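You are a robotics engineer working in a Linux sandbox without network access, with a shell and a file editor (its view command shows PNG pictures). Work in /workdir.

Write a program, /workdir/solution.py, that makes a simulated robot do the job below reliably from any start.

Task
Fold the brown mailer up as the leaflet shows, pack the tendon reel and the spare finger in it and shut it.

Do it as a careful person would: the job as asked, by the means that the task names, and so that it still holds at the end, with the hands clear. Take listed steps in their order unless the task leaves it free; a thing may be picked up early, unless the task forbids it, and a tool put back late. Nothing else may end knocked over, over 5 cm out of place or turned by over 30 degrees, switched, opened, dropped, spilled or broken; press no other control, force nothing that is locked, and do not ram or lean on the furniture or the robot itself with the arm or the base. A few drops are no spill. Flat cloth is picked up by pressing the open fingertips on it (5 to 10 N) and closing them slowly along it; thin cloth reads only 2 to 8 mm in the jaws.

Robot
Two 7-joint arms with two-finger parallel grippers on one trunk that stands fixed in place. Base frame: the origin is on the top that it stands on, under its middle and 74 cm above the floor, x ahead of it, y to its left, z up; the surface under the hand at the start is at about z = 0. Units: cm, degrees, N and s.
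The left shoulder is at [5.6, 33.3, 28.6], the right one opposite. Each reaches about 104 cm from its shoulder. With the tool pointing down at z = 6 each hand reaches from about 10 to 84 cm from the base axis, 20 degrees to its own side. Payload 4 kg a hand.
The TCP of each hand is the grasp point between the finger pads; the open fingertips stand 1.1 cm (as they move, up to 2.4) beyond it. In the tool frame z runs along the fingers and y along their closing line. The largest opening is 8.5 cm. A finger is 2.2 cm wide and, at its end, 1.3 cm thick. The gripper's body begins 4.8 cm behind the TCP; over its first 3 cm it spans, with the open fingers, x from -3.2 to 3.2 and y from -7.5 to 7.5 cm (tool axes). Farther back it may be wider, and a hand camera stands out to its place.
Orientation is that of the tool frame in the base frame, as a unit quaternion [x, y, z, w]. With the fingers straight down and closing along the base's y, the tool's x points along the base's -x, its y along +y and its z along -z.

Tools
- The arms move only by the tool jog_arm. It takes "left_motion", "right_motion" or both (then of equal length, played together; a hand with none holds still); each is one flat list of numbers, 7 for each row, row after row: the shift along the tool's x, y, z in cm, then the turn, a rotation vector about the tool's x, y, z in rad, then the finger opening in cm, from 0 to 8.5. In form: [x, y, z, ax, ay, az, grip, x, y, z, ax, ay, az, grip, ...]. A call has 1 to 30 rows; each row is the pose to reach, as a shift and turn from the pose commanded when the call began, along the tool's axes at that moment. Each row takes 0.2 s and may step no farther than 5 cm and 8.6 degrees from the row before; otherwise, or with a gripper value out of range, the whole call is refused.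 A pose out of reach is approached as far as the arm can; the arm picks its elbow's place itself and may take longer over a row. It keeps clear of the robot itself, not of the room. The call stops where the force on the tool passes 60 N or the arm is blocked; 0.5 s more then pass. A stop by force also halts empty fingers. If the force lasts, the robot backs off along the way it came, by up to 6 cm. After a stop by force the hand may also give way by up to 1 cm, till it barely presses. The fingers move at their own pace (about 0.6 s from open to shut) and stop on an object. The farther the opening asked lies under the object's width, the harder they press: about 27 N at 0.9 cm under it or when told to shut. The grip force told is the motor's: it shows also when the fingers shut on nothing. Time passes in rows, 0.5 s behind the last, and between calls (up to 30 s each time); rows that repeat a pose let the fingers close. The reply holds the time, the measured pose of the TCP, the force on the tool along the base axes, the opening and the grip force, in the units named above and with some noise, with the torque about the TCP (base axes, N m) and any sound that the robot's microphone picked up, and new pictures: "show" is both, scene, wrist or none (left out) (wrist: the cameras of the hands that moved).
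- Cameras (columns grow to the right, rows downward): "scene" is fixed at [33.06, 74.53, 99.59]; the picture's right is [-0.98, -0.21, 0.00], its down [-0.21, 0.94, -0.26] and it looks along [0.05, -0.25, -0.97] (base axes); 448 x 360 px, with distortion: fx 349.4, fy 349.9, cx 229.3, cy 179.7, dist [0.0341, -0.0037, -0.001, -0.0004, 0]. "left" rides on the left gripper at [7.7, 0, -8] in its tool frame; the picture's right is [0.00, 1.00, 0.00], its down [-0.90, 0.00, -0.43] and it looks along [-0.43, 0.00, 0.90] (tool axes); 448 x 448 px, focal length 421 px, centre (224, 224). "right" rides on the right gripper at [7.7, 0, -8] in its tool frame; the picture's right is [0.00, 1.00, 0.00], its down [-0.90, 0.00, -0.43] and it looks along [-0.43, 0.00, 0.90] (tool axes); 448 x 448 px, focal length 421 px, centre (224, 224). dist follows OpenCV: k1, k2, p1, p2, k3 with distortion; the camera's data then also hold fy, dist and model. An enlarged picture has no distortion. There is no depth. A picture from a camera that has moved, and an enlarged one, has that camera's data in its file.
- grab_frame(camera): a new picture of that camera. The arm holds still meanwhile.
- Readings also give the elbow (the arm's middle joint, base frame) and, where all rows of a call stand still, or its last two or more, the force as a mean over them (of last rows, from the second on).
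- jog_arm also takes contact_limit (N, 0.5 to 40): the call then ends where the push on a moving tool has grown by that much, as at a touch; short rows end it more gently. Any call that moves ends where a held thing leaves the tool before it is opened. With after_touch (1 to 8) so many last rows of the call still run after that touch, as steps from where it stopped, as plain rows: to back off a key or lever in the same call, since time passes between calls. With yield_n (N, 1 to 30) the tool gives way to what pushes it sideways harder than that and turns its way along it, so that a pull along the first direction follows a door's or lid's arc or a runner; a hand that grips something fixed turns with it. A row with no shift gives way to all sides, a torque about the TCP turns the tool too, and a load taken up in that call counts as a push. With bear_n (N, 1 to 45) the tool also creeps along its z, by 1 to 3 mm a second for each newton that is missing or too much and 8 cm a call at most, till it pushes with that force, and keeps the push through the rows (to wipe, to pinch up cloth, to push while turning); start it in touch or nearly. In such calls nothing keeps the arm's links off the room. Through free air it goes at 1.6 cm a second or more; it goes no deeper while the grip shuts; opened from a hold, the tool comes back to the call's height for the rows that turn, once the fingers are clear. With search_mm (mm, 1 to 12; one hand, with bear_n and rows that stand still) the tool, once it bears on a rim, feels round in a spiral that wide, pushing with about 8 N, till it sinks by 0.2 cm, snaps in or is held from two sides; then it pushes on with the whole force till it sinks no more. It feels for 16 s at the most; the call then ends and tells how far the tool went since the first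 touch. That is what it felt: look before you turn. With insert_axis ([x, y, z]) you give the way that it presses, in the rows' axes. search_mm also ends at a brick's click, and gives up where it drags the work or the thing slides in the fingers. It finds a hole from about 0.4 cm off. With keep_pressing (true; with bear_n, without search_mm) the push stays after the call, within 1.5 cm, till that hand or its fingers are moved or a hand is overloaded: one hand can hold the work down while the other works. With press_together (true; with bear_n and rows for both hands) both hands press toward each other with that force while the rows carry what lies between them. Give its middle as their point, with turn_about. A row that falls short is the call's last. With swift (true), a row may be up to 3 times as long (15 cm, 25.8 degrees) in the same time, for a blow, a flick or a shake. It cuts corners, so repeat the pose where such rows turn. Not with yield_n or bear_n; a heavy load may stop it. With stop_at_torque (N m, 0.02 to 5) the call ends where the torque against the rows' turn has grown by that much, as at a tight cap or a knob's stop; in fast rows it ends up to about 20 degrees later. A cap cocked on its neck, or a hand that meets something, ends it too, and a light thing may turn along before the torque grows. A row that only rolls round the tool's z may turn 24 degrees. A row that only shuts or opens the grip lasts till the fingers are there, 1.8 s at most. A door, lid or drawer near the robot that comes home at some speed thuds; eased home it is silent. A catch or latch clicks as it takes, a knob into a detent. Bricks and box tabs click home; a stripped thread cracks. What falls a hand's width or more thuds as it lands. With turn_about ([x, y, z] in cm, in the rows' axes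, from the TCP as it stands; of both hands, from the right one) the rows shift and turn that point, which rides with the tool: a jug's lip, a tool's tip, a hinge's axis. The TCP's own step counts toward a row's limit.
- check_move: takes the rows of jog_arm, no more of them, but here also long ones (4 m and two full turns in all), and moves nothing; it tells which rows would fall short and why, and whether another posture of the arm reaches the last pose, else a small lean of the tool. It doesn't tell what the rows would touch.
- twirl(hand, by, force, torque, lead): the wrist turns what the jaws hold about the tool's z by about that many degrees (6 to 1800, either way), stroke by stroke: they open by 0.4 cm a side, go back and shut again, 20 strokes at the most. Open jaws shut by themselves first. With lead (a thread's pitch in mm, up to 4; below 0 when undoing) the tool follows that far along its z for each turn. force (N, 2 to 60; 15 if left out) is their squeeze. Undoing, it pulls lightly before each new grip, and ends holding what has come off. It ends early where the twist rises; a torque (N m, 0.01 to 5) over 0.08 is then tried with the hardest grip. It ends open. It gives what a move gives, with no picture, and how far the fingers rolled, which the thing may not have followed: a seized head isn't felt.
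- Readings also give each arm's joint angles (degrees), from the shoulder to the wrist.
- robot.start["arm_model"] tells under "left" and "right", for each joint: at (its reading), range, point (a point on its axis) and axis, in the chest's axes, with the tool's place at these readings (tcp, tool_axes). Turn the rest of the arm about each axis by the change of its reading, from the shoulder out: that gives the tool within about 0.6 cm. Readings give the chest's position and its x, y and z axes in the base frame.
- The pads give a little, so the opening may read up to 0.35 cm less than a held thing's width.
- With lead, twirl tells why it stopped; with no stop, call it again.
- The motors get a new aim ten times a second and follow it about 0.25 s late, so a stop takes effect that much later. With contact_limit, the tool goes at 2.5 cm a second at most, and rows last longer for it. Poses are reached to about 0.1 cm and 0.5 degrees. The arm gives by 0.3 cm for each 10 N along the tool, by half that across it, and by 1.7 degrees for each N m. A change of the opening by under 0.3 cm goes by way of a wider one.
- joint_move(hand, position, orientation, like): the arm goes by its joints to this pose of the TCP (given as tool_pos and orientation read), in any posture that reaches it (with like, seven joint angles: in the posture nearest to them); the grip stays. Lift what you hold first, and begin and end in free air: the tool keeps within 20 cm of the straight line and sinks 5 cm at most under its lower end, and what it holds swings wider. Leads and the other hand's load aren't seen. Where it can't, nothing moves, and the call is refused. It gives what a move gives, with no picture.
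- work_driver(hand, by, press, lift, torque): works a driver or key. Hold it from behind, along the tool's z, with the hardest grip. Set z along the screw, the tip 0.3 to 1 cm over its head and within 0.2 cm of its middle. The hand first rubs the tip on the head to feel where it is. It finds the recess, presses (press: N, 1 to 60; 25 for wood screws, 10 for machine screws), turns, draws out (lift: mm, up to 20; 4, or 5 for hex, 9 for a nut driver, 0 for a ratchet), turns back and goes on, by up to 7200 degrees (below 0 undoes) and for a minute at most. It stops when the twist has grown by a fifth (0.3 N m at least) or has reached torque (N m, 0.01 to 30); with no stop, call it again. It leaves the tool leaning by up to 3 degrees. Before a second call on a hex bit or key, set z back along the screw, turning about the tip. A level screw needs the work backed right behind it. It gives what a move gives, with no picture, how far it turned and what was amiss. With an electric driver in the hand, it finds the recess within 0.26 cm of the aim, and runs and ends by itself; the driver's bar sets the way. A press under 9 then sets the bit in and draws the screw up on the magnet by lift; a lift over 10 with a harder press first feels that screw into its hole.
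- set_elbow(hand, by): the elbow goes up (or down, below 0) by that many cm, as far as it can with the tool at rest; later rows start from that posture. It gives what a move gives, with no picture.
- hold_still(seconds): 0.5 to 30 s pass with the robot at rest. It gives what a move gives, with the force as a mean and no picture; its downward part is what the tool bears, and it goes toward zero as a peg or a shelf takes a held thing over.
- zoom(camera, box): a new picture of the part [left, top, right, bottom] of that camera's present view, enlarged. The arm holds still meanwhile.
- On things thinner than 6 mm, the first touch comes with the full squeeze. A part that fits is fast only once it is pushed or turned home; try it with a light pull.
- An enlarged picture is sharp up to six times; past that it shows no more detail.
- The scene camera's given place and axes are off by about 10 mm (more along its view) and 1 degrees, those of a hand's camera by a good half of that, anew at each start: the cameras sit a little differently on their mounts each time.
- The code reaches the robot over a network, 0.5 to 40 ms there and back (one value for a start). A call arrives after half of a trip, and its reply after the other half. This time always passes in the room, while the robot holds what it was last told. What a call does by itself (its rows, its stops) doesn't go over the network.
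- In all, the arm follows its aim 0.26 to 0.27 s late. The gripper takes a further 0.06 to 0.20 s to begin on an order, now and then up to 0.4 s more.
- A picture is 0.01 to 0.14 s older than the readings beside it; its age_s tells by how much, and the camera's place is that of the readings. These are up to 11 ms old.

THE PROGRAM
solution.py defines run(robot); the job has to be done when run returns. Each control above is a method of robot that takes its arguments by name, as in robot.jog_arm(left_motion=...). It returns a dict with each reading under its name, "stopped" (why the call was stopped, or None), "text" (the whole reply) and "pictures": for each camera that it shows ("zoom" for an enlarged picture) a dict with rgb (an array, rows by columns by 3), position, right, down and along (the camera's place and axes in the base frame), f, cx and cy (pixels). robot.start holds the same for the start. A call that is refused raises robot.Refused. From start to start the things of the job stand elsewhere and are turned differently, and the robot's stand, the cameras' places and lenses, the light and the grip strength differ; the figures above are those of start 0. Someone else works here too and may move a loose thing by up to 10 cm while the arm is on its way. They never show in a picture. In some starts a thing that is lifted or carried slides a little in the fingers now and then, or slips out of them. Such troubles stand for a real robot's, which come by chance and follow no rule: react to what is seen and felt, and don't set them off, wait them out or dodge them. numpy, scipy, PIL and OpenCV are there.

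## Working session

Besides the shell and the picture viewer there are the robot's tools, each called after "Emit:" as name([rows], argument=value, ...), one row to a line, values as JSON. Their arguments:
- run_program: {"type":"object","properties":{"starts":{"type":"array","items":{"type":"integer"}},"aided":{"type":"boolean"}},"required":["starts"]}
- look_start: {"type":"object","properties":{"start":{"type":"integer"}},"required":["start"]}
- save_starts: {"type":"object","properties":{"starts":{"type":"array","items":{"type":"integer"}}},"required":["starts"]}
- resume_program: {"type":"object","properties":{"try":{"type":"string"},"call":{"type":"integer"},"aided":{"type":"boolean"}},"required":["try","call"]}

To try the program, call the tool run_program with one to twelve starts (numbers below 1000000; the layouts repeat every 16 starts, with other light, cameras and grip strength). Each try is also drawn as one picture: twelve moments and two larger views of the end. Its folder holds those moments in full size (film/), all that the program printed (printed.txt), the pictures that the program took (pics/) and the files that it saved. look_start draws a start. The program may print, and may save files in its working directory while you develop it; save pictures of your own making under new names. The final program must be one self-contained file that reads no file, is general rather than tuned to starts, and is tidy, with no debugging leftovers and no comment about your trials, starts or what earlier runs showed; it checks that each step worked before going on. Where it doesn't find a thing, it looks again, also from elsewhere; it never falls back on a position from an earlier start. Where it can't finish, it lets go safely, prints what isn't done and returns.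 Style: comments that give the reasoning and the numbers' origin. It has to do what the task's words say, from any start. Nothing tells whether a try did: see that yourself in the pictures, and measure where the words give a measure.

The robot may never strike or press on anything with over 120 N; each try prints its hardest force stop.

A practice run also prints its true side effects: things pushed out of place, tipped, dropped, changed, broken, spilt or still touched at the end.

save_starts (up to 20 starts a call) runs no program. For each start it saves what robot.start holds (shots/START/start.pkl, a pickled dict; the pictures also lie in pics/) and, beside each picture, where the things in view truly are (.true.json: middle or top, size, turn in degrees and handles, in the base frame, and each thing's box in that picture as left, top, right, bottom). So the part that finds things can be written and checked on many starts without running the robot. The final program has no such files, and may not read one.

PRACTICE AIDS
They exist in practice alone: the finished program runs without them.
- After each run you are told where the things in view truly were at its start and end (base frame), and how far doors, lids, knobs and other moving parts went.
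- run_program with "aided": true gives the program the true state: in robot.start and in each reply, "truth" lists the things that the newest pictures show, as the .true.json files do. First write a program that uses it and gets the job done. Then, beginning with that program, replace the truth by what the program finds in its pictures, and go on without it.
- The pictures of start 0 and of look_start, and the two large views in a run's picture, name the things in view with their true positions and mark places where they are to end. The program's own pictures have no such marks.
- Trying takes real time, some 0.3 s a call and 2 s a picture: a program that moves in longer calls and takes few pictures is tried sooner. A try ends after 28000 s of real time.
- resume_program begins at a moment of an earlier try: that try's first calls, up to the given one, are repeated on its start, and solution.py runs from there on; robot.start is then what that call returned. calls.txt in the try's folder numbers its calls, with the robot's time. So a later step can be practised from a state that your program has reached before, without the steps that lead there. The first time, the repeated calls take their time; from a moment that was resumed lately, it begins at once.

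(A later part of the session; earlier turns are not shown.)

```bash
cd /workdir && ./lg runs/079_start62 7 170 | grep -v glance | grep -v PRINT | head -100
```

```text
 584s c267 == 7 raise the right side [1192s] [24.3 4.8 321.6]
 584s c267 == square
 589s c268 bend right m 2.4 axis [0.2 -0. 1. ] cam [0. 1. -0.] tip [8.9 3.8 6.2]
 606s c276 find20 prior [0. -0.1 -0.5] err [0.1 0. -0.4] 0.96/0.05 bw=93(92) lid=-44(-42) lbe=86(85) rbe=79(79) 
 610s c277 bend right m 2.1 axis [0.3 -0. 1. ] cam [0. 1. -0.] tip [17.4 2.4 -0.8]
 633s c287 find21 prior [0.1 -0.1 -0.3] err [0.2 -0.1 -0.2] 0.96/0.05 bw=85(85) row=40(39) rwt=17(25) riw=10(4) 
 633s c287 == 8 roll in and lock the right side [1359s] [24.3 4.7 321.8]
 633s c287 == square
 640s c288 bend right m 1.8 axis [0.4 -0. 0.9] cam [-0.6 0.7 0.3] tip [8.9 3.4 6.1]
 658s c296 find22 prior [0.1 -0.1 -0.4] err [0. 0. -0.5] 0.96/0.06 bw=93(92) lid=-44(-42) lbe=88(85) rbe=86(88) rwt=16(25) 
 718s c310 hold right pinch [-2.6 -5.1 3.4] lean 15 g 0.22
 718s c310 bend left m 1.2 axis [-0. -0. 1.] cam [0. -1. 0.] tip [18.4 1.2 7.7]
 735s c314 heard ['heard: click']
 744s c319 find24 prior [0.2 -0.1 -0.2] err [0. 0.1 -0.2] 0.96/0.06 bw=88(86) row=90(90) rwt=90(94) riw=90(85) 
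 744s c319 == 9 raise the left side [1671s] [24.2 5. 321.8]
 765s c327 hold left pinch [4.1 -5.1 3.4] lean 15 g 0.25
 765s c327 bend right m 1.2 axis [-0.3 -0.2 0.9] cam [-0.1 1. 0.2] tip [-17.5 -1.2 -0.6]
 783s c332 ~ right hand out of reach, approached as far as the arm can: row 15 (row 15: the arm would meet the other arm; short by 1.2 cm and 0
 785s c333 TROUBLE out of reach
 788s c335 ~ right hand out of reach, approached as far as the arm can: row 1 (row 1: the arm would meet the other arm; short by 0.6 cm and 0.0
 812s c349 find26 prior [0. 0. 0.] err [0.1 0.1 0.2] 0.97/0.04 bw=87(86) low=40(41) lwt=20(27) liw=13(4) 
 812s c349 == 10 roll in and lock the left side [1816s] [24.5 5.1 322.2]
 812s c349 slide 9.0 [24.51 5.09 322.22] [21.51 11.09 352.22]
 836s c355 hold right pinch [5.5 -5.1 3.4] lean 0 g 0.24
 849s c363 find28 prior [0.1 0. -0.1] err [0. 0. 0.1] 0.95/0.04 bw=86(86) lwt=19(27) liw=12(4) 
 863s c369 hold left pinch [4.1 -5.1 3.4] lean 15 g 0.23
 863s c369 bend right m 1.2 axis [-0. -0. 1.] cam [0. 1. 0.] tip [-18.4 -1.2 7.7]
 880s c373 heard ['heard: click']
 889s c379 find30 prior [0. 0. 0.3] err [0. -0.1 0.3] 0.95/0.05 bw=85(86) low=90(90) lwt=90(94) liw=90(85) 
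 889s c379 == 11 pack the tendon reel [1992s] [21.3 11. 352.3]
 895s c381 slide 4.0 [21.25 11. 352.35] [21.25 14. 362.35]
 918s c386 hold right pinch [5.5 -5.1 3.4] lean 0 g 0.24
 932s c394 find32 prior [-0.2 0. 0.1] err [-0.1 0. 0. ] 0.93/0.04 bw=87(86) 
 942s c398 item tendon reel [28.02 -43.77 0. ] 0.97 [0. 0. -81.]
 968s c407 touch True z 2.76 of 2.62 [-0.8 -0.2 -0.1] [0.3 -1. 0.8]
 974s c412 item tendon reel [22.68 15.86 0. ] 0.94 [0.2 0. -83. ]
 974s c412 in box [1.16 1.56 1.1 ] 81.0
 974s c412 == 12 pack the spare finger [2131s] [21.4 14.1 362. ]
 982s c415 item spare finger [19.94 -55.81 -100.96] 1.00 [0.2 0.2 0. ]
 983s c416 stop: stopped in row 3 (right hand): the force on the tool passed its limit at 60 N (the readings are from after the
 984s c417 TROUBLE a finger came down on the spare finger
 996s c424 find34 prior [-0.2 0. 0. ] err [0. 0.1 0.1] 0.95/0.04 bw=86(86) 
 998s c426 item spare finger [19.92 -55.88 -101.09] 1.00 [0.3 0.2 -0.1]
 998s c426 in box [-4.23 -69.59 1. ] -103.0
1001s c428 item spare finger [19.94 -55.86 -101.06] 1.00 [0.2 0.2 -0.1]
1002s c429 stop: stopped in row 3 (right hand): the force on the tool passed its limit at 60 N (the readings are from after the
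1003s c430 TROUBLE a finger came down on the spare finger
1014s c437 find35 prior [0. 0.1 0.1] err [0. 0.1 0.1] 0.96/0.04 bw=86(86) 
1017s c439 item spare finger [19.94 -55.9 -101.01] 1.00 [0.3 0.2 0. ]
1017s c439 in box [-4.23 -69.59 1. ] -103.0
1020s c441 item spare finger [19.93 -55.82 -100.96] 1.00 [0.2 0.2 0. ]
1022s c443 stop: stopped in row 1 (right hand): the force on the tool passed its limit at 66 N (the readings are from after the
1022s c443 TROUBLE a finger came down on the spare finger
1033s c450 find36 prior [0. 0.1 0.1] err [0. 0.1 0.2] 0.95/0.04 bw=86(86) 
1036s c452 item spare finger [19.92 -55.89 -100.96] 1.00 [0.3 0.2 0. ]
1036s c452 in box [-4.23 -69.59 1. ] -103.0
1060s c453 slide 8.0 [21.56 14.15 362.16] [15.56 11.15 712.16]
1102s c459 hold right pinch [5.5 -5.1 3.4] lean 0 g 0.25
1116s c467 find38 prior [-0.1 0. -0.1] err [0.1 0.1 -0.2] 0.91/0.04 bw=88(86) 
1130s c475 item spare finger [19.94 -55.83 -100.91] 1.00 [0.2 0.2 0.1]
1132s c476 stop: stopped in row 3 (right hand): the force on the tool passed its limit at 66 N (the readings are from after the
1133s c477 TROUBLE a finger came down on the spare finger
1146s c484 find39 prior [0.1 0.1 -0.2] err [0. 0.1 -0.2] 0.94/0.04 bw=87(86) 
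1148s c486 item spare finger [19.93 -55.89 -101.08] 1.00 [0.3 0.2 -0.1]
1148s c486 in box [13.36 -65.58 1. ] -93.0
1151s c488 item spare finger [19.95 -55.81 -100.99] 1.00 [0.2 0.2 0. ]
1152s c489 stop: stopped in row 3 (right hand): the force on the tool passed its limit at 66 N (the readings are from after the
1153s c490 TROUBLE a finger came down on the spare finger
1168s c498 find40 prior [0. 0.1 -0.2] err [0. 0.2 -0.2] 0.95/0.04 bw=87(86) 
1170s c500 item spare finger [19.95 -55.85 -100.87] 1.00 [0.2 0.2 0.1]
1170s c500 in box [13.36 -65.58 1. ] -93.0
1172s c502 item spare finger [19.94 -55.84 -100.93] 1.00 [0.2 0.2 0.1]
1174s c503 stop: stopped in row 3 (right hand): the force on the tool passed its limit at 66 N (the readings are from after the
1175s c504 TROUBLE a finger came down on the spare finger
1186s c511 find41 prior [0. 0.2 -0.2] err [0. 0.2 -0.3] 0.94/0.04 bw=87(86) 
1188s c513 item spare finger [19.91 -55.9 -101.07] 1.00 [0.3 0.2 -0.1]
1188s c513 in box [13.36 -65.58 1. ] -93.0
1231s c515 slide 8.0 [15.73 11.37 351.73] [15.73 5.37 371.73]
1262s c521 hold right pinch [5.5 -5.1 3.4] lean 0 g 0.26
1276s c529 find43 prior [-0.1 0. -0.2] err [0. -0.1 0.1] 0.91/0.04 bw=86(86) 
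1284s c532 item spare finger [19.92 -55.85 -101.15] 1.00 [0.2 0.2 -0.1]
1286s c534 stop: stopped in row 1 (right hand): the force on the tool passed its limit at 70 N (the readings are from after the
1286s c534 TROUBLE a finger came down on the spare finger
1297s c541 find44 prior [0. -0.1 0.1] err [0. 0. 0.1] 0.94/0.04 bw=86(86) 
1299s c543 item spare finger [19.92 -55.88 -101.12] 1.00 [0.3 0.2 -0.1]
1299s c543 in box [-8.77 -60.5 1. ] -113.0
1302s c545 item spare finger [19.93 -55.81 -100.92] 1.00 [0.2 0.2 0.1]
1303s c546 stop: stopped in row 3 (right hand): the force on the tool passed its limit at 60 N (the readings are from after the
1304s c547 TROUBLE a finger came down on the spare finger
1316s c554 find45 prior [0. 0. 0.1] err [0. 0. 0.] 0.95/0.04 bw=86(86) 
1318s c556 item spare finger [19.93 -55.88 -101.03] 1.00 [0.3 0.2 0. ]
1318s c556 in box [-8.77 -60.5 1. ] -113.0
1321s c558 item spare finger [19.92 -55.8 -100.93] 1.00 [0.2 0.2 0.1]
1323s c560 stop: stopped in row 1 (right hand): the force on the tool passed its limit at 68 N (the readings are from after the
1323s c560 TROUBLE a finger came down on the spare finger
1334s c567 find46 prior [0. 0. 0.] err [0. 0. 0.] 0.95/0.04 bw=86(86) 
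1336s c569 item spare finger [19.88 -55.87 -100.98] 1.00 [0.2 0.1 0. ]
1336s c569 in box [-8.77 -60.5 1. ] -113.0
1376s c571 slide 8.0 [15.8 5.41 372. ] [15.8 11.41 392. ]
1414s c579 hold right pinch [5.5 -5.1 3.4] lean 0 g 0.24
```

```bash
cd /workdir && ./lg runs/079_start72 5 200 | grep -v glance | grep -v PRINT | head -60
```

```text
 418s c198 == 5 fold in the right back ear [893s] [24.7 40.2 -238.2]
 440s c208 hold right pinch [-2.7 -5.1 3.3] lean 30 g 0.26
 440s c208 bend left m 2.5 axis [0.8 0.1 0.6] cam [0.6 0. -0.8] tip [10.2 9.4 3.7]
 459s c216 find15 prior [0.1 -0.1 -0.3] err [0.1 0. -0.1] 0.97/0.06 bw=92(92) lbe=94(53) rbe=91(90) 
 459s c216 == 6 fold in the right front ear [986s] [24.5 40.4 -238.1]
 466s c218 bend left m 1.3 axis [0. -0.3 1. ] cam [1. 0. -0.] tip [12.6 -6.4 2.7]
 482s c225 find16 prior [0.1 -0.1 -0.3] err [0. 0.1 0. ] 0.96/0.05 bw=93(92) lbe=93(53) rfe=66(73) 
 488s c226 bend left m 1.2 axis [0. -0.3 1. ] cam [0.9 -0.5 -0.1] tip [12.7 -6.6 2.7]
 509s c235 find17 prior [0.1 -0.1 -0.3] err [0. 0.2 -0.3] 0.95/0.05 bw=94(92) lbe=93(53) rfe=79(80) 
 509s c235 == 7 raise the right side [1150s] [24.4 40.2 -238.3]
 516s c237 bend left m 1.9 axis [0.3 -0.2 0.9] cam [-0.1 -1. -0.2] tip [17.5 -1.2 -0.6]
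 541s c248 find18 prior [0. 0. -0.3] err [0.1 0.1 0.1] 0.98/0.05 bw=92(91) lbe=94(53) row=42(39) rwt=16(24) riw=9(5) 
 541s c248 == 8 roll in and lock the right side [1271s] [24.4 40.3 -237.9]
 546s c249 bend left m 1.2 axis [-0. -0.2 1. ] cam [0. -1. -0.2] tip [18.4 -0.1 8. ]
 557s c252 heard ['heard: click']
 565s c257 find19 prior [0.1 -0.1 -0.3] err [0.2 0. -0.2] 0.98/0.05 bw=92(91) lbe=95(53) row=90(90) rwt=90(87) riw=90(92) 
 565s c257 == 9 raise the left side [1358s] [24.5 40.3 -238.2]
 587s c265 hold left pinch [2.7 -5.1 3.3] lean 30 g 0.25
 587s c265 bend right m 2.0 axis [-0.3 -0. 1. ] cam [0. -1. 0.] tip [-17.4 2.4 -0.8]
 615s c277 find21 prior [0.4 0. -0.2] err [0.2 0.1 0. ] 0.86/0.06 bw=83(82) lbe=92(74) rwt=90(54) riw=90(79) low=37(35) lwt=20(34) liw=13(0) 
 615s c277 == 10 roll in and lock the left side [1540s] [24.4 40. -238. ]
 620s c278 bend right m 1.1 axis [-0. -0. 1.] cam [0. -1. 0.] tip [-18.4 1.2 7.7]
 654s c289 find22 prior [0.3 0. -0.1] err [-0.2 0.1 -0.4] 0.87/0.05 bw=89(89) rwt=90(51) riw=90(82) low=90(90) lwt=90(71) liw=90(107) 
 677s c302 find24 prior [-1.1 0.7 -0.4] err [-0.2 0.2 0.4] 0.74/0.05 0.68/0.05 0.75/0.05 0.76/0.04 0.73/0.04 0.76/0.04 bw=90(89) lfe=90(82) rfe=90(80) row=90(51) rwt=90(49) riw=90(60) low=90(47) lwt=9
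 682s c303 bend left m 3.0 axis [-0. -0.3 1. ] cam [1. 0. 0.] tip [-8.4 0.5 6.5]
 702s c312 find25 prior [-0.2 0.4 0.4] err [-0.2 0.2 0.2] 0.85/0.04 bw=90(89) rfe=90(80) row=90(50) rwt=90(49) riw=90(60) low=47(48) lwt=89(42) liw=15(64) 
 719s c319 hold left pinch [2.7 -5.1 3.3] lean 30 g 0.22
 719s c319 bend right m 1.2 axis [-0.5 0.2 0.8] cam [-0.1 -1. 0.2] tip [-9. -1.3 5.1]
 755s c330 find27 prior [-0.4 -0.1 0.3] err [-0.2 0.1 0.5] 0.96/0.07 bw=92(90) row=90(48) rwt=90(50) riw=90(60) low=48(49) lwt=91(46) liw=16(65) 
 761s c331 bend right m 1.2 axis [-0.5 0.2 0.8] cam [-0.1 -1. 0.2] tip [-8.9 -0.1 5.1]
 781s c335 heard ['heard: click']
 793s c342 find28 prior [-0.4 0. 0.1] err [-0.1 0. 0.6] 0.94/0.05 bw=91(91) row=90(48) rwt=90(50) riw=90(60) low=90(90) lwt=90(83) liw=90(96) 
 793s c342 == 11 pack the tendon reel [2057s] [24.5 40.8 122.6]
 805s c346 item tendon reel [47.25 50.95 0. ] 0.97 [0. -0.2 120. ]
 821s c354 touch True z 2.91 of 2.62 [0. -0.5 -0.4] [0.2 -0.7 -0.3]
 827s c359 item tendon reel [22.66 40.64 0. ] 0.96 [0.2 -0.1 99. ]
 827s c359 in box [0.82 1.49 1.1 ] 139.0
 827s c359 == 12 pack the spare finger [2117s] [24.5 40.8 122.6]
 833s c361 item spare finger [43.25 65.13 176.51] 0.90 [-0.4 0.1 0.5]
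 856s c370 touch True z 4.7 of 3.35 [-1.1 -0.4 -1.3] [0. 0.4 0.9]
 862s c375 item spare finger [26.29 42.17 -57.51] 0.87 [-0.6 0.1 -0.5]
 862s c375 in box [-0.47 -2.07 1.2 ] -179.0
 862s c375 == 13 bend the left lid wing [2173s] [24.5 40.8 122.6]
 862s c375 slide 24.0 [24.55 40.76 122.56] [39.55 55.76 172.56]
 906s c381 hold left pinch [2.7 -5.1 3.3] lean 30 g 0.24
 924s c391 find32 prior [-0.3 0. -0.5] err [0.2 0.2 -0.4] 0.79/0.05 0.67/0.06 0.84/0.04 bw=93(91) row=90(46) rwt=90(46) riw=90(55) lwt=90(83) liw=90(96) 
 942s c398 hold right lid [-2.5 12.5 12.4] lean 48 g 0.27
 942s c398 bend left m 1.7 axis [-0.6 0.1 0.8] cam [-0.4 -0.9 -0.1] tip [-12.5 10.9 7.5]
 970s c410 find34 prior [0.2 0.2 -0.5] err [0.2 0.1 -0.2] 0.85/0.04 bw=93(91) row=90(46) rwt=90(46) riw=90(55) lwt=90(83) liw=90(96) lwing=98(97) 
 970s c410 == 14 bend the right lid wing [2370s] [39. 55.7 172.8]
 983s c416 hold right lid [-2.5 12.5 12.4] lean 48 g 0.23
 983s c416 bend left m 1.4 axis [0.4 -0.4 0.8] cam [0.5 -0.7 -0.6] tip [13.7 11.4 7.9]
1009s c427 find36 prior [0.3 0.2 -0.2] err [0.2 0.2 -0.2] 0.85/0.04 bw=92(90) row=90(51) rwt=90(45) riw=90(54) lwt=90(83) liw=90(96) rwing=97(96) 
1009s c427 == 15 bend the tuck flap [2438s] [39. 55.6 172.8]
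1017s c431 bend left m 2.7 axis [-0. 0.7 0.7] cam [-1. 0. -0.] tip [-2.5 14.9 14.5]
1040s c439 find38 prior [-0.1 0. -0.2] err [0.2 0. 0.7] 0.89/0.04 bw=91(89) row=90(50) rwt=90(45) riw=90(54) lwt=90(83) liw=90(96) tf=50(50) 
1040s c439 == 16 shut the lid [2483s] [38.7 55.6 173.7]
1040s c439 slide 19.0 [38.67 55.63 173.7 ] [35.67 49.63 453.7 ]
1061s c443 hold left pinch [5.5 -5.1 3.4] lean 0 g 0.23
1077s c451 find40 prior [0.1 -0.1 -0.4] err [0.1 0.1 -0.1] 0.93/0.04 bw=90(89) row=90(48) rwt=90(45) riw=90(54) lwt=90(83) liw=90(97) 
```

View /workdir/runs/079_start61/film.png

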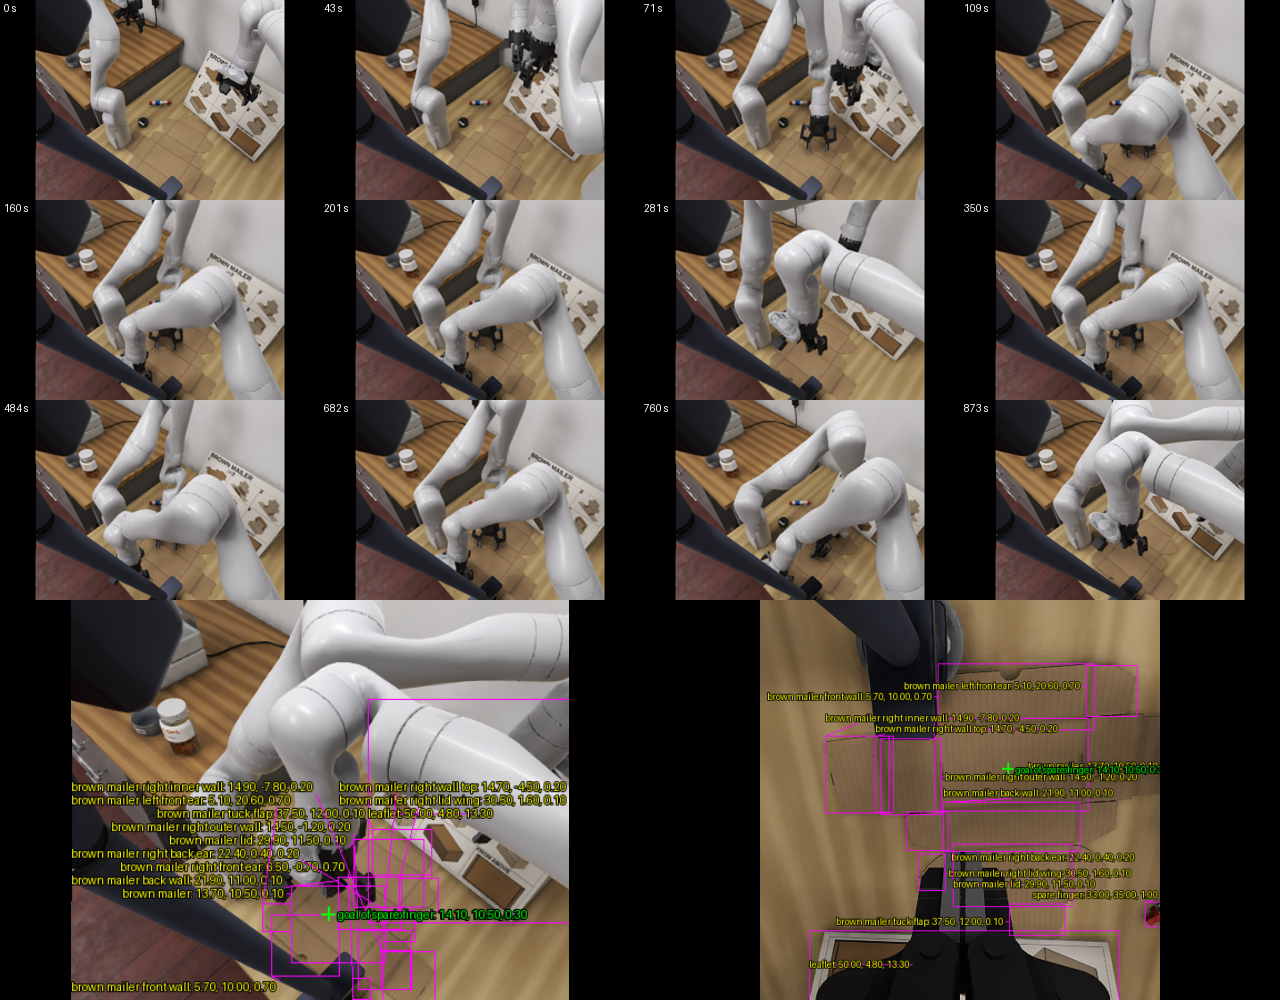

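View /workdir/runs/079_start62/film.png

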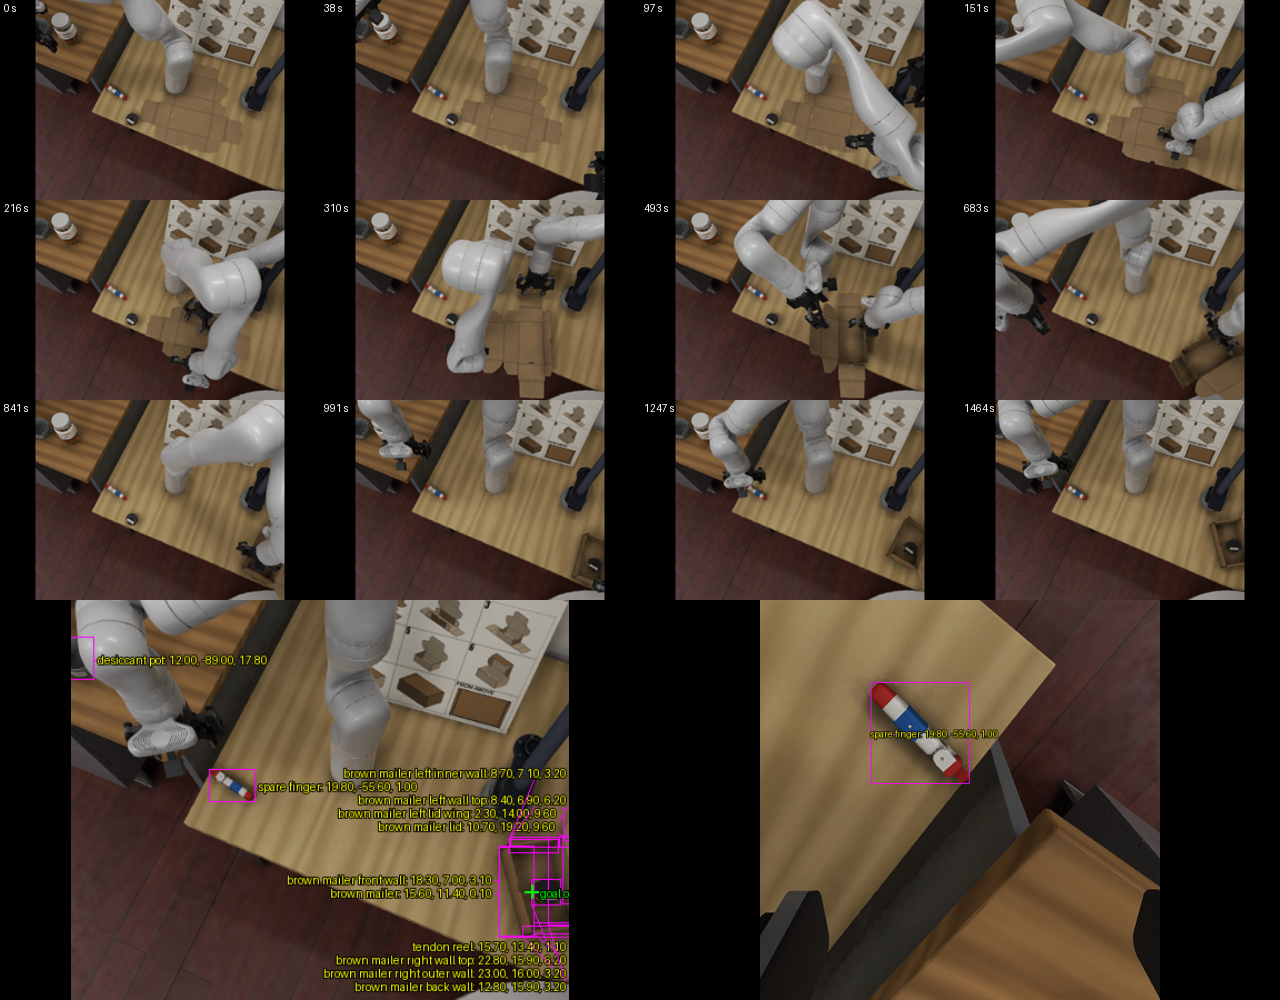

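```bash
cd /workdir && grep -m1 survey runs/079_start62/log.txt | cut -c1-260; ls runs/079_start62/pics | awk -F_ '$1>=410 && $1<=430' | tr '\n' ' '; ls runs/079_start61/pics | head -70 | tr '\n' ' '; cat src/e_views.py | sed -n 1,443p | grep -n "^def \|^class " ; ./lg runs/079_start72 3 200 | grep -v glance | head -14
```

```text
 112s c76 survey [ 19.1  -20.96  98.96] [ 0.  -0.1  0. ] Table(yaw=90.0, low=array([-61.5, -31.5]), high=array([60., 38.])) [-23.03 -28.93  95.47] [(array([  20.08,  -55.83, -100.67]), array([0.2, 0.3, 0.3])), (array([ 27.77, -43.73,   0.  ]), array([  0. ,   
412_right.json 412_right.png 414_left.json 414_left.png 417_left.json 417_left.png 418_right.json 418_right.png 427_right.json 427_right.png 000_left.json 000_left.png 000_right.json 000_right.png 000_scene.json 000_scene.png 007_left.json 007_left.png 009_left.json 009_left.png 012_left.json 012_left.png 014_left.json 014_left.png 016_left.json 016_left.png 019_left.json 019_left.png 021_right.json 021_right.png 023_right.json 023_right.png 026_right.json 026_right.png 028_right.json 028_right.png 030_right.json 030_right.png 033_right.json 033_right.png 036_left.json 036_left.png 039_right.json 039_right.png 042_left.json 042_left.png 044_right.json 044_right.png 047_left.json 047_left.png 049_right.json 049_right.png 052_left.json 052_left.png 054_left.json 054_left.png 061_left.json 061_left.png 062_right.json 062_right.png 102_left.json 102_left.png 104_left.json 104_left.png 108_left.json 108_left.png 109_right.json 109_right.png 161_left.json 161_left.png 163_left.json 163_left.png 167_left.json 167_left.png 168_right.json 168_right.png 194_left.json 194_left.png 202_left.json 202_left.png 11:def robot_balls(*arms):
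15:class Lens:
23:class Camera:
51:class View(Camera):
86:def table_colour(views):
97:def hand_camera(pose, balls):
101:def looking_poses(target, distance):
112:def level_grid(centre, reach, cell):
117:def mosaic(views, kind, points):
125:def best_stretch(values):
132:def find_table(views, blank):
159:def match(views, pattern, grid, yaws, allowed=True):
185:def find(views, pattern, table=None, near=None, turns=(0, 180)):
196:def patch(xs, ys, zs):
200:def ring(radius, z, count=20):
204:def easel_face(xs, zs):
222:def find_item(views, item, table, near=None):
226:def card_pattern(folds):
239:def _edges(name):
257:def card_edges(folds, names=PANELS):
270:def _shades(outline):
280:def shades(*folds):
286:def in_sight(camera, site, folds, points):
299:def edge_profiles(view, points, further, reach):
318:def fit_card(views, site, folds, reach=1.5, calibrate=False, panels=PANELS):
382:def family(names):
391:def edge_score(views, site, folds, panels):
402:def covered(view, site, folds, panels):
411:def unexplained(view, site, folds, panels):
420:def read_card(views, site, folds, step=None):
 306s c156 == 3 fold in the left back ear [658s] [21.9 43.6 -98.5]
 332s c159 item spare finger [42.7 65.43 176.17] 1.00 [0.2 -0.1 0.2]
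 334s c161 item tendon reel [47.2 50.95 0. ] 0.96 [0.1 -0.2 120. ]
 334s c161 slide 45.0 [21.85 43.59 -98.45] [24.85 40.59 121.55]
 346s c167 hold left pinch [-2.7 -5.1 3.3] lean 30 g 0.25
 366s c176 find10 prior [0.1 -0.1 0.4] err [0.1 0.3 0.6] 0.99/0.05 bw=95(92) 
 382s c184 hold left pinch [2.7 -5.1 3.3] lean 30 g 0.22
 382s c184 bend right m 1.1 axis [-0.8 0.1 0.6] cam [-0.6 0. -0.8] tip [-10.2 9.4 3.7]
 398s c191 find12 prior [0. 0. -0.3] err [-0.1 0.1 -0.4] 0.97/0.05 bw=93(93) lbe=92(92) 
 398s c191 == 4 fold in the left front ear [836s] [24.7 40.3 -238.4]
 401s c192 bend right m 1.9 axis [-0.3 0. 1. ] cam [0.5 -0.9 0.2] tip [-12.9 -6.6 3. ]
 418s c198 find13 prior [0.1 0. -0.2] err [-0.1 0.1 -0.2] 0.97/0.05 bw=94(92) lfe=81(82) 
 418s c198 == 5 fold in the right back ear [893s] [24.7 40.2 -238.2]
 440s c208 hold right pinch [-2.7 -5.1 3.3] lean 30 g 0.26
```

```bash
cd /workdir; wc -l src/*.py; cat src/a_core.py
```

```text
   305 src/a_core.py
   678 src/b_strokes.py
   431 src/c_plan.py
   156 src/d_arms.py
   443 src/e_views.py
   277 src/f_looking.py
   605 src/g_job.py
  2895 total
"""Fold the brown mailer as its leaflet shows, pack the reel and the spare finger, and shut it.

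One hand holds the card while the other bends one crease at a time.  Every bend is a stroke
written in the mailer's own frame; a small planner picks the hand, its lean and the hold, and
slides the card to a better place on the table when nothing fits where it lies.
Units: cm, degrees, N, s.
"""
import contextlib
import functools
import itertools
import time
from collections import namedtuple

import cv2
import numpy as np
from scipy import ndimage, sparse, spatial
from scipy.sparse.csgraph import dijkstra
from scipy.spatial.transform import Rotation

X, Y, Z = SAME = np.eye(3)
HANDS = ('left', 'right')
OTHER = {'left': 'right', 'right': 'left'}
SIGN = {'left': -1, 'right': 1}          # of the mailer's sides, along its own X


class Trouble(Exception):
    """A step cannot be done or did not work."""


class Stuck(Trouble):
    """An arm cannot go on the way it was sent, though nothing has been touched."""


# ---------------------------------------------------------------------------- small geometry

def norm(v):
    return np.sqrt(np.einsum('...i,...i', v, v))


def unit(v):
    return np.asarray(v, float) / norm(v)[..., None]


@functools.lru_cache(maxsize=256)
def _cross_matrices(*axis):
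    x, y, z = unit(axis)
    cross = np.array([[0, -z, y], [z, 0, -x], [-y, x, 0]])
    return cross, cross @ cross


def rot(axis, degrees):
    """Rotation matrices about one axis; degrees may be an array."""
    cross, square = _cross_matrices(*axis)
    a = np.radians(degrees)[..., None, None]
    return SAME + np.sin(a) * cross + (1 - np.cos(a)) * square


def apply(R, v):
    return np.einsum('...ij,...j->...i', R, v)


def rotvec(R):
    return Rotation.from_matrix(R).as_rotvec()


def wrap(degrees):
    return (np.asarray(degrees) + 180) % 360 - 180


def heading(v):
    return np.degrees(np.arctan2(v[..., 1], v[..., 0]))


def ramp(x, start, end):
    """0 before start, 1 after end, linear between."""
    return float(np.clip((x - start) / (end - start), 0, 1))


def upright(yaw):
    """The tool pointing straight down, its x (the camera's side) towards this heading."""
    return rot(Z, yaw) @ np.diag([1., -1., -1.])


def leaned(R, towards, degrees):
    """The tool R with its wrist leaned towards a level direction."""
    return rot((-towards[1], towards[0], 0), degrees) @ R


def lean_of(R):
    return np.degrees(np.arccos(np.clip(-R[..., 2, 2], -1, 1)))


def to_world(site, points):
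    """Mailer frame to base frame; a site is the mailer's (x, y, yaw)."""
    (x, y, yaw), (u, v, w) = (np.moveaxis(np.asarray(part, float), -1, 0) for part in (site, points))
    cos, sin = np.cos(np.radians(yaw)), np.sin(np.radians(yaw))
    return np.stack(np.broadcast_arrays(x + cos * u - sin * v, y + sin * u + cos * v, w), -1)


# ---------------------------------------------------------------------------- the card
# Mailer frame: origin under the middle of the base, +Y towards the lid, +X to its right.
# The outline and the creases were measured in rectified close-ups of the flat blank.

CARD = 0.24                               # thickness; the creases lie at half of it
HALF_X, HALF_Y, HEIGHT = 8.7, 5.1, 6.05   # creases round the base, and the walls' height
LID, TUCK, WING_X, EAR_X = 10.0, 5.5, 7.75, 8.4
SIDE_END = 21.25                          # free edge of an inner wall in the flat blank
Panel = namedtuple('Panel', 'parent crease out outline')   # out: from the crease, when flat


def _panels():
    def both(half):
        return np.array(half + [(-x, y) for x, y in half[::-1]])

    panels = {
        'base': Panel(None, -5.1, -Y, both([(8.7, -5.1), (8.7, 5.1)])),    # it can rock on its back crease
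        'front wall': Panel('base', 5.1, -Y, both([(8.4, -11.15), (8.4, -5.1)])),
        'back wall': Panel('base', 5.1, Y, both([(8.4, 5.1), (8.4, 11.15)])),
        'lid': Panel('back wall', 11.15, Y, both([(7.75, 11.15), (7.75, 21.15)])),
        'tuck flap': Panel('lid', 21.15, Y, both([(7.3, 21.15), (7.3, 24.4), (6.65, 26.0), (5.0, 26.65)])),
    }
    ear = np.array([(8.4, 5.4), (13.15, 5.4), (13.15, 9.4), (10.7, 10.9), (8.4, 11.0)])
    wing = np.array([(7.75, 11.4), (8.6, 11.5), (10.7, 12.9), (13.0, 15.6), (13.0, 18.8), (7.75, 20.6)])
    for side, s in SIGN.items():
        for name, parent, crease, outline in (
                ('front ear', 'front wall', EAR_X, ear * [1, -1]),
                ('back ear', 'back wall', EAR_X, ear),
                ('lid wing', 'lid', WING_X, wing),
                ('outer wall', 'base', 8.7, [(8.7, -5.2), (14.75, -5.2), (14.75, 5.2), (8.7, 5.2)]),
                ('wall top', f'{side} outer wall', 14.75, [(14.75, -4.9), (15.35, -4.9), (15.35, 4.9), (14.75, 4.9)]),
                ('inner wall', f'{side} wall top', 15.35, [(15.35, -4.85), (21.25, -4.65), (21.25, 4.65), (15.35, 4.85)])):
            panels[f'{side} {name}'] = Panel(parent, crease, s * X, np.array(outline) * [s, 1])
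    return panels


PANELS = _panels()


def along_outline(outline, spacing):
    """Points round a closed polygon, about so far apart."""
    ends = np.roll(outline, -1, 0)
    return np.concatenate([np.linspace(a, b, int(np.ceil(norm(b - a) / spacing)), endpoint=False)
                           for a, b in zip(outline, ends)])


def within(outline, points, margin=0.):
    contour = outline.astype('f4')
    return np.array([cv2.pointPolygonTest(contour, (float(x), float(y)), True) > margin for x, y in points], bool)


def spread_over(outline):
    """Rim and face of a panel as points, closer together than the hand's thinnest link (1.3)."""
    low, high = outline.min(0), outline.max(0)
    grid = np.mgrid[low[0]:high[0]:1.1, low[1]:high[1]:1.1].reshape(2, -1).T
    return np.concatenate([along_outline(outline, 0.8), grid[within(outline, grid, 0.4)]])


DOTS = {name: spread_over(panel.outline) for name, panel in PANELS.items()}


def _lineage(name):
    return (*_lineage(PANELS[name].parent), name) if name else ()


LINEAGE = {name: _lineage(name) for name in PANELS}              # the creases between the table and a panel


@functools.lru_cache(maxsize=4096)
def _placement(name, *angles):
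    if name is None:
        return SAME, np.zeros(3)
    parent, crease, out, _ = PANELS[name]
    (R, t), turn = _placement(parent, *angles[:-1]), rot((out[1], -out[0], 0), angles[-1])
    pivot = out * crease + Z * CARD / 2
    return R @ turn, R @ (pivot - turn @ pivot) + t


def placement(name, folds):
    """(R, t) that take a panel from the flat blank to where these fold angles put it."""
    return _placement(name, *(float(folds.get(crease, 0)) for crease in LINEAGE[name]))


def on_panel(name, flat, folds, level=CARD / 2):
    """Where points of the flat blank are; level 0 is the outer face and CARD the inner one."""
    R, t = placement(name, folds)
    flat = np.asarray(flat, float)
    return flat @ R[:, :2].T + R[:, 2] * level + t


def raised_dots(folds, names=PANELS):
    """Points of the card that stand above the table, in the mailer frame."""
    dots = np.concatenate([on_panel(name, DOTS[name], folds) for name in names])
    return np.concatenate([dots[dots[:, 2] > 0.5], [[0, 0, -99]]])


# ---------------------------------------------------------------------------- hand and arm
# Sizes in the tool frame, from side views of the gripper and from touching the table with it.

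PAD_X, PAD_Y = 1.1, 0.72                  # half width and thickness of a fingertip
OPEN = 8.5
Pose = namedtuple('Pose', 'p R grip')


def tip_z(grip):
    """How far the fingertips stand beyond the TCP; they swing back as they open."""
    return np.interp(grip, [0, 2, 4, 6, 8.5], [2.4, 2.43, 2.25, 1.87, 1.09])


@functools.lru_cache(maxsize=256)
def hand_boxes(grip):
    """The hand as boxes (x0, x1, |y|0, |y|1, z0, z1); the first two are the finger's end."""
    t, h = tip_z(grip), grip / 2
    return np.array([
        (-1.1, 1.1, h, h + 0.72, t - 3.7, t),                    # pad
        (-0.8, 0.8, h + 0.6, h + 1.4, t - 3.6, t - 0.55),        # back of the finger
        (-1.95, 1.95, h + 0.1, h + 1.7, t - 4.8, t - 3.3),       # its joint
        (-0.8, 0.8, h + 1.4, h + 3.1, t - 5.7, t - 4.1),         # its lever
        (-1.95, 1.95, h * 0.7, h + 1.3, -6.5, t - 4.6),          # inner link
        (-1.3, 1.3, 6.0, 7.45, -6.5, -2.9),                      # outer link: stays out when shut
        (-1.95, 1.95, -1, 2.8, -6.5, -4.8),                      # palm
        (-1.95, 1.95, -1, 7.0, -9.7, -6.3),
        (-5.3, 0, -1, 1.6, -12.5, -8.3),                         # plug
        (-4.0, 4.0, -1, 4.0, -31, -9.5),                         # body and wrist
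        (4.0, 10.6, -1, 1.6, -13, -8.0),                         # hand camera
        (3.0, 8.4, -1, 4.9, -17.5, -13.8)], 'f4')                # the wrist's own camera housing


def hand_gap(pose, dots, parts=slice(None)):
    """Least distance, axis by axis, from some parts of the hand to a set of points; 3 cm at most."""
    q = (pose.R.T @ dots.T - (pose.p @ pose.R)[:, None]).astype('f4')
    q[1] = abs(q[1])
    q = q[:, None, (abs(q[0] - 2.6) < 11) & (q[1] < 10.5) & (q[2] < 5.5)]
    b = hand_boxes(pose.grip)[parts].T[:, :, None]
    return float(np.maximum(b[0::2] - q, q - b[1::2]).max(0).min(initial=3))


def lowest_link(pose):
    """Height of the hand's lowest point other than the fingers' ends."""
    b = hand_boxes(pose.grip)[2:]
    x, y, z = pose.R[2]
    return pose.p[2] + ((b[:, :2] * x).min(1) - b[:, 3] * abs(y) + (b[:, 4:] * z).min(1)).min()


# The same hand as balls (x, y, z, radius) for the rougher tests against the room and the other arm.
BALLS = np.array([(0, s * y, z, r) for s in (1, -1)
                  for y, z, r in ((0.6, 1.0, 1.3), (1.2, -2.0, 2.2), (6.7, -4.0, 1.5), (5.8, -7.6, 2.4))]
                 + [(0, 0, -7, 3.4), (-0.6, 0, -11.5, 5.0), (8.5, 0, -10.2, 2.6), (6, 2.6, -15.6, 2.9),
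                    (6, -2.6, -15.6, 2.9), (0, 0, -18, 4.5), (0, 0, -24.5, 4.9), (0, 0, -31, 6.0)])
BALL_SPREAD = np.zeros(len(BALLS))
BALL_SPREAD[[0, 1, 4, 5]] = 0.5, 0.5, -0.5, -0.5                 # the fingers' balls move with the opening
LINK_RADII = np.array([5.3] * 10)
ARM_RADII = np.concatenate([BALLS[:, 3], LINK_RADII])

# The arm, from robot.start['arm_model']: shoulder, upper arm, forearm, wrist centre to TCP.
SHOULDER = {'left': np.array([6, 33, 28.58]), 'right': np.array([6, -33, 28.58])}
UPPER_ARM, FOREARM, WRIST = 42.08, 31.43, 30.95


def hand_balls(p, R, grip):
    fixed = (R.reshape(-1, 3) @ BALLS[:, :3].T).reshape(*R.shape[:-1], len(BALLS))
    spread = R[..., 1:2] * np.asarray(grip)[..., None, None] * BALL_SPREAD
    return np.swapaxes(p[..., None] + fixed + spread, -1, -2)


def posture(hand, p, R):
    """Elbow, wrist and ease of the arm with its elbow up, as the robot carries it.

    Ease is the least margin to a joint's limit, in cm or in steps of 3 to 5 degrees; it is
    negative where the pose should not be asked for.
    """
    axis = R[..., 2]
    wrist = p - WRIST * axis
    span = norm(wrist - SHOULDER[hand])
    towards = (wrist - SHOULDER[hand]) / span[..., None]
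    level = norm(towards[..., :2]) + 1e-9
    cosine = np.clip((UPPER_ARM ** 2 + span ** 2 - FOREARM ** 2) / (2 * UPPER_ARM * span), -1, 1)
    up = (Z - towards * towards[..., 2:]) / level[..., None]
    elbow = SHOULDER[hand] + UPPER_ARM * (towards * cosine[..., None] + up * np.sqrt(1 - cosine ** 2)[..., None])
    fore = np.einsum('...i,...ij->...j', unit(wrist - elbow), R)     # the forearm in tool axes
    bend = np.degrees(np.arccos(np.clip(fore[..., 2], -1, 1)))       # joint 6
    roll = heading(fore)                                             # joint 7
    sideways = (towards[..., 0] * axis[..., 1] - towards[..., 1] * axis[..., 0]) / level
    under = (unit(wrist - elbow) * up).sum(-1) * (axis * towards).sum(-1) \
        - (unit(wrist - elbow) * towards).sum(-1) * (axis * up).sum(-1)
    twist = np.degrees(np.arctan2(abs(sideways), under))             # joint 5
    ease = np.minimum.reduce([71.5 - span, span - 25.5, span * level - 12,
                              (113 - bend) / 3, (bend - 14) / 3, (160 - abs(roll)) / 4, (110 - twist) / 5,
                              (165 - abs(heading(towards))) / 5])
    return elbow, wrist, ease


def arm_balls(hand, p, R, grip, elbow=None):
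    """Centres of the balls of hand, forearm and upper arm (ARM_RADII), and the arm's ease."""
    usual, wrist, ease = posture(hand, p, R)
    elbow = (usual if elbow is None else elbow)[..., None, :]
    fore = elbow + (wrist[..., None, :] - elbow) * np.linspace(0, 0.8, 5)[:, None]
    upper = SHOULDER[hand] + (elbow - SHOULDER[hand]) * np.linspace(0.17, 0.83, 5)[:, None]
    return np.concatenate([hand_balls(p, R, grip), fore, upper], -2), ease


def balls_gap(a, a_radii, b, b_radii):
    """Least gap between two sets of balls; leading axes broadcast."""
    squared = (a ** 2).sum(-1)[..., :, None] + (b ** 2).sum(-1)[..., None, :] - 2 * a @ np.swapaxes(b, -1, -2)
    return (np.sqrt(np.maximum(squared, 0)) - a_radii[:, None] - b_radii).min((-1, -2))
```

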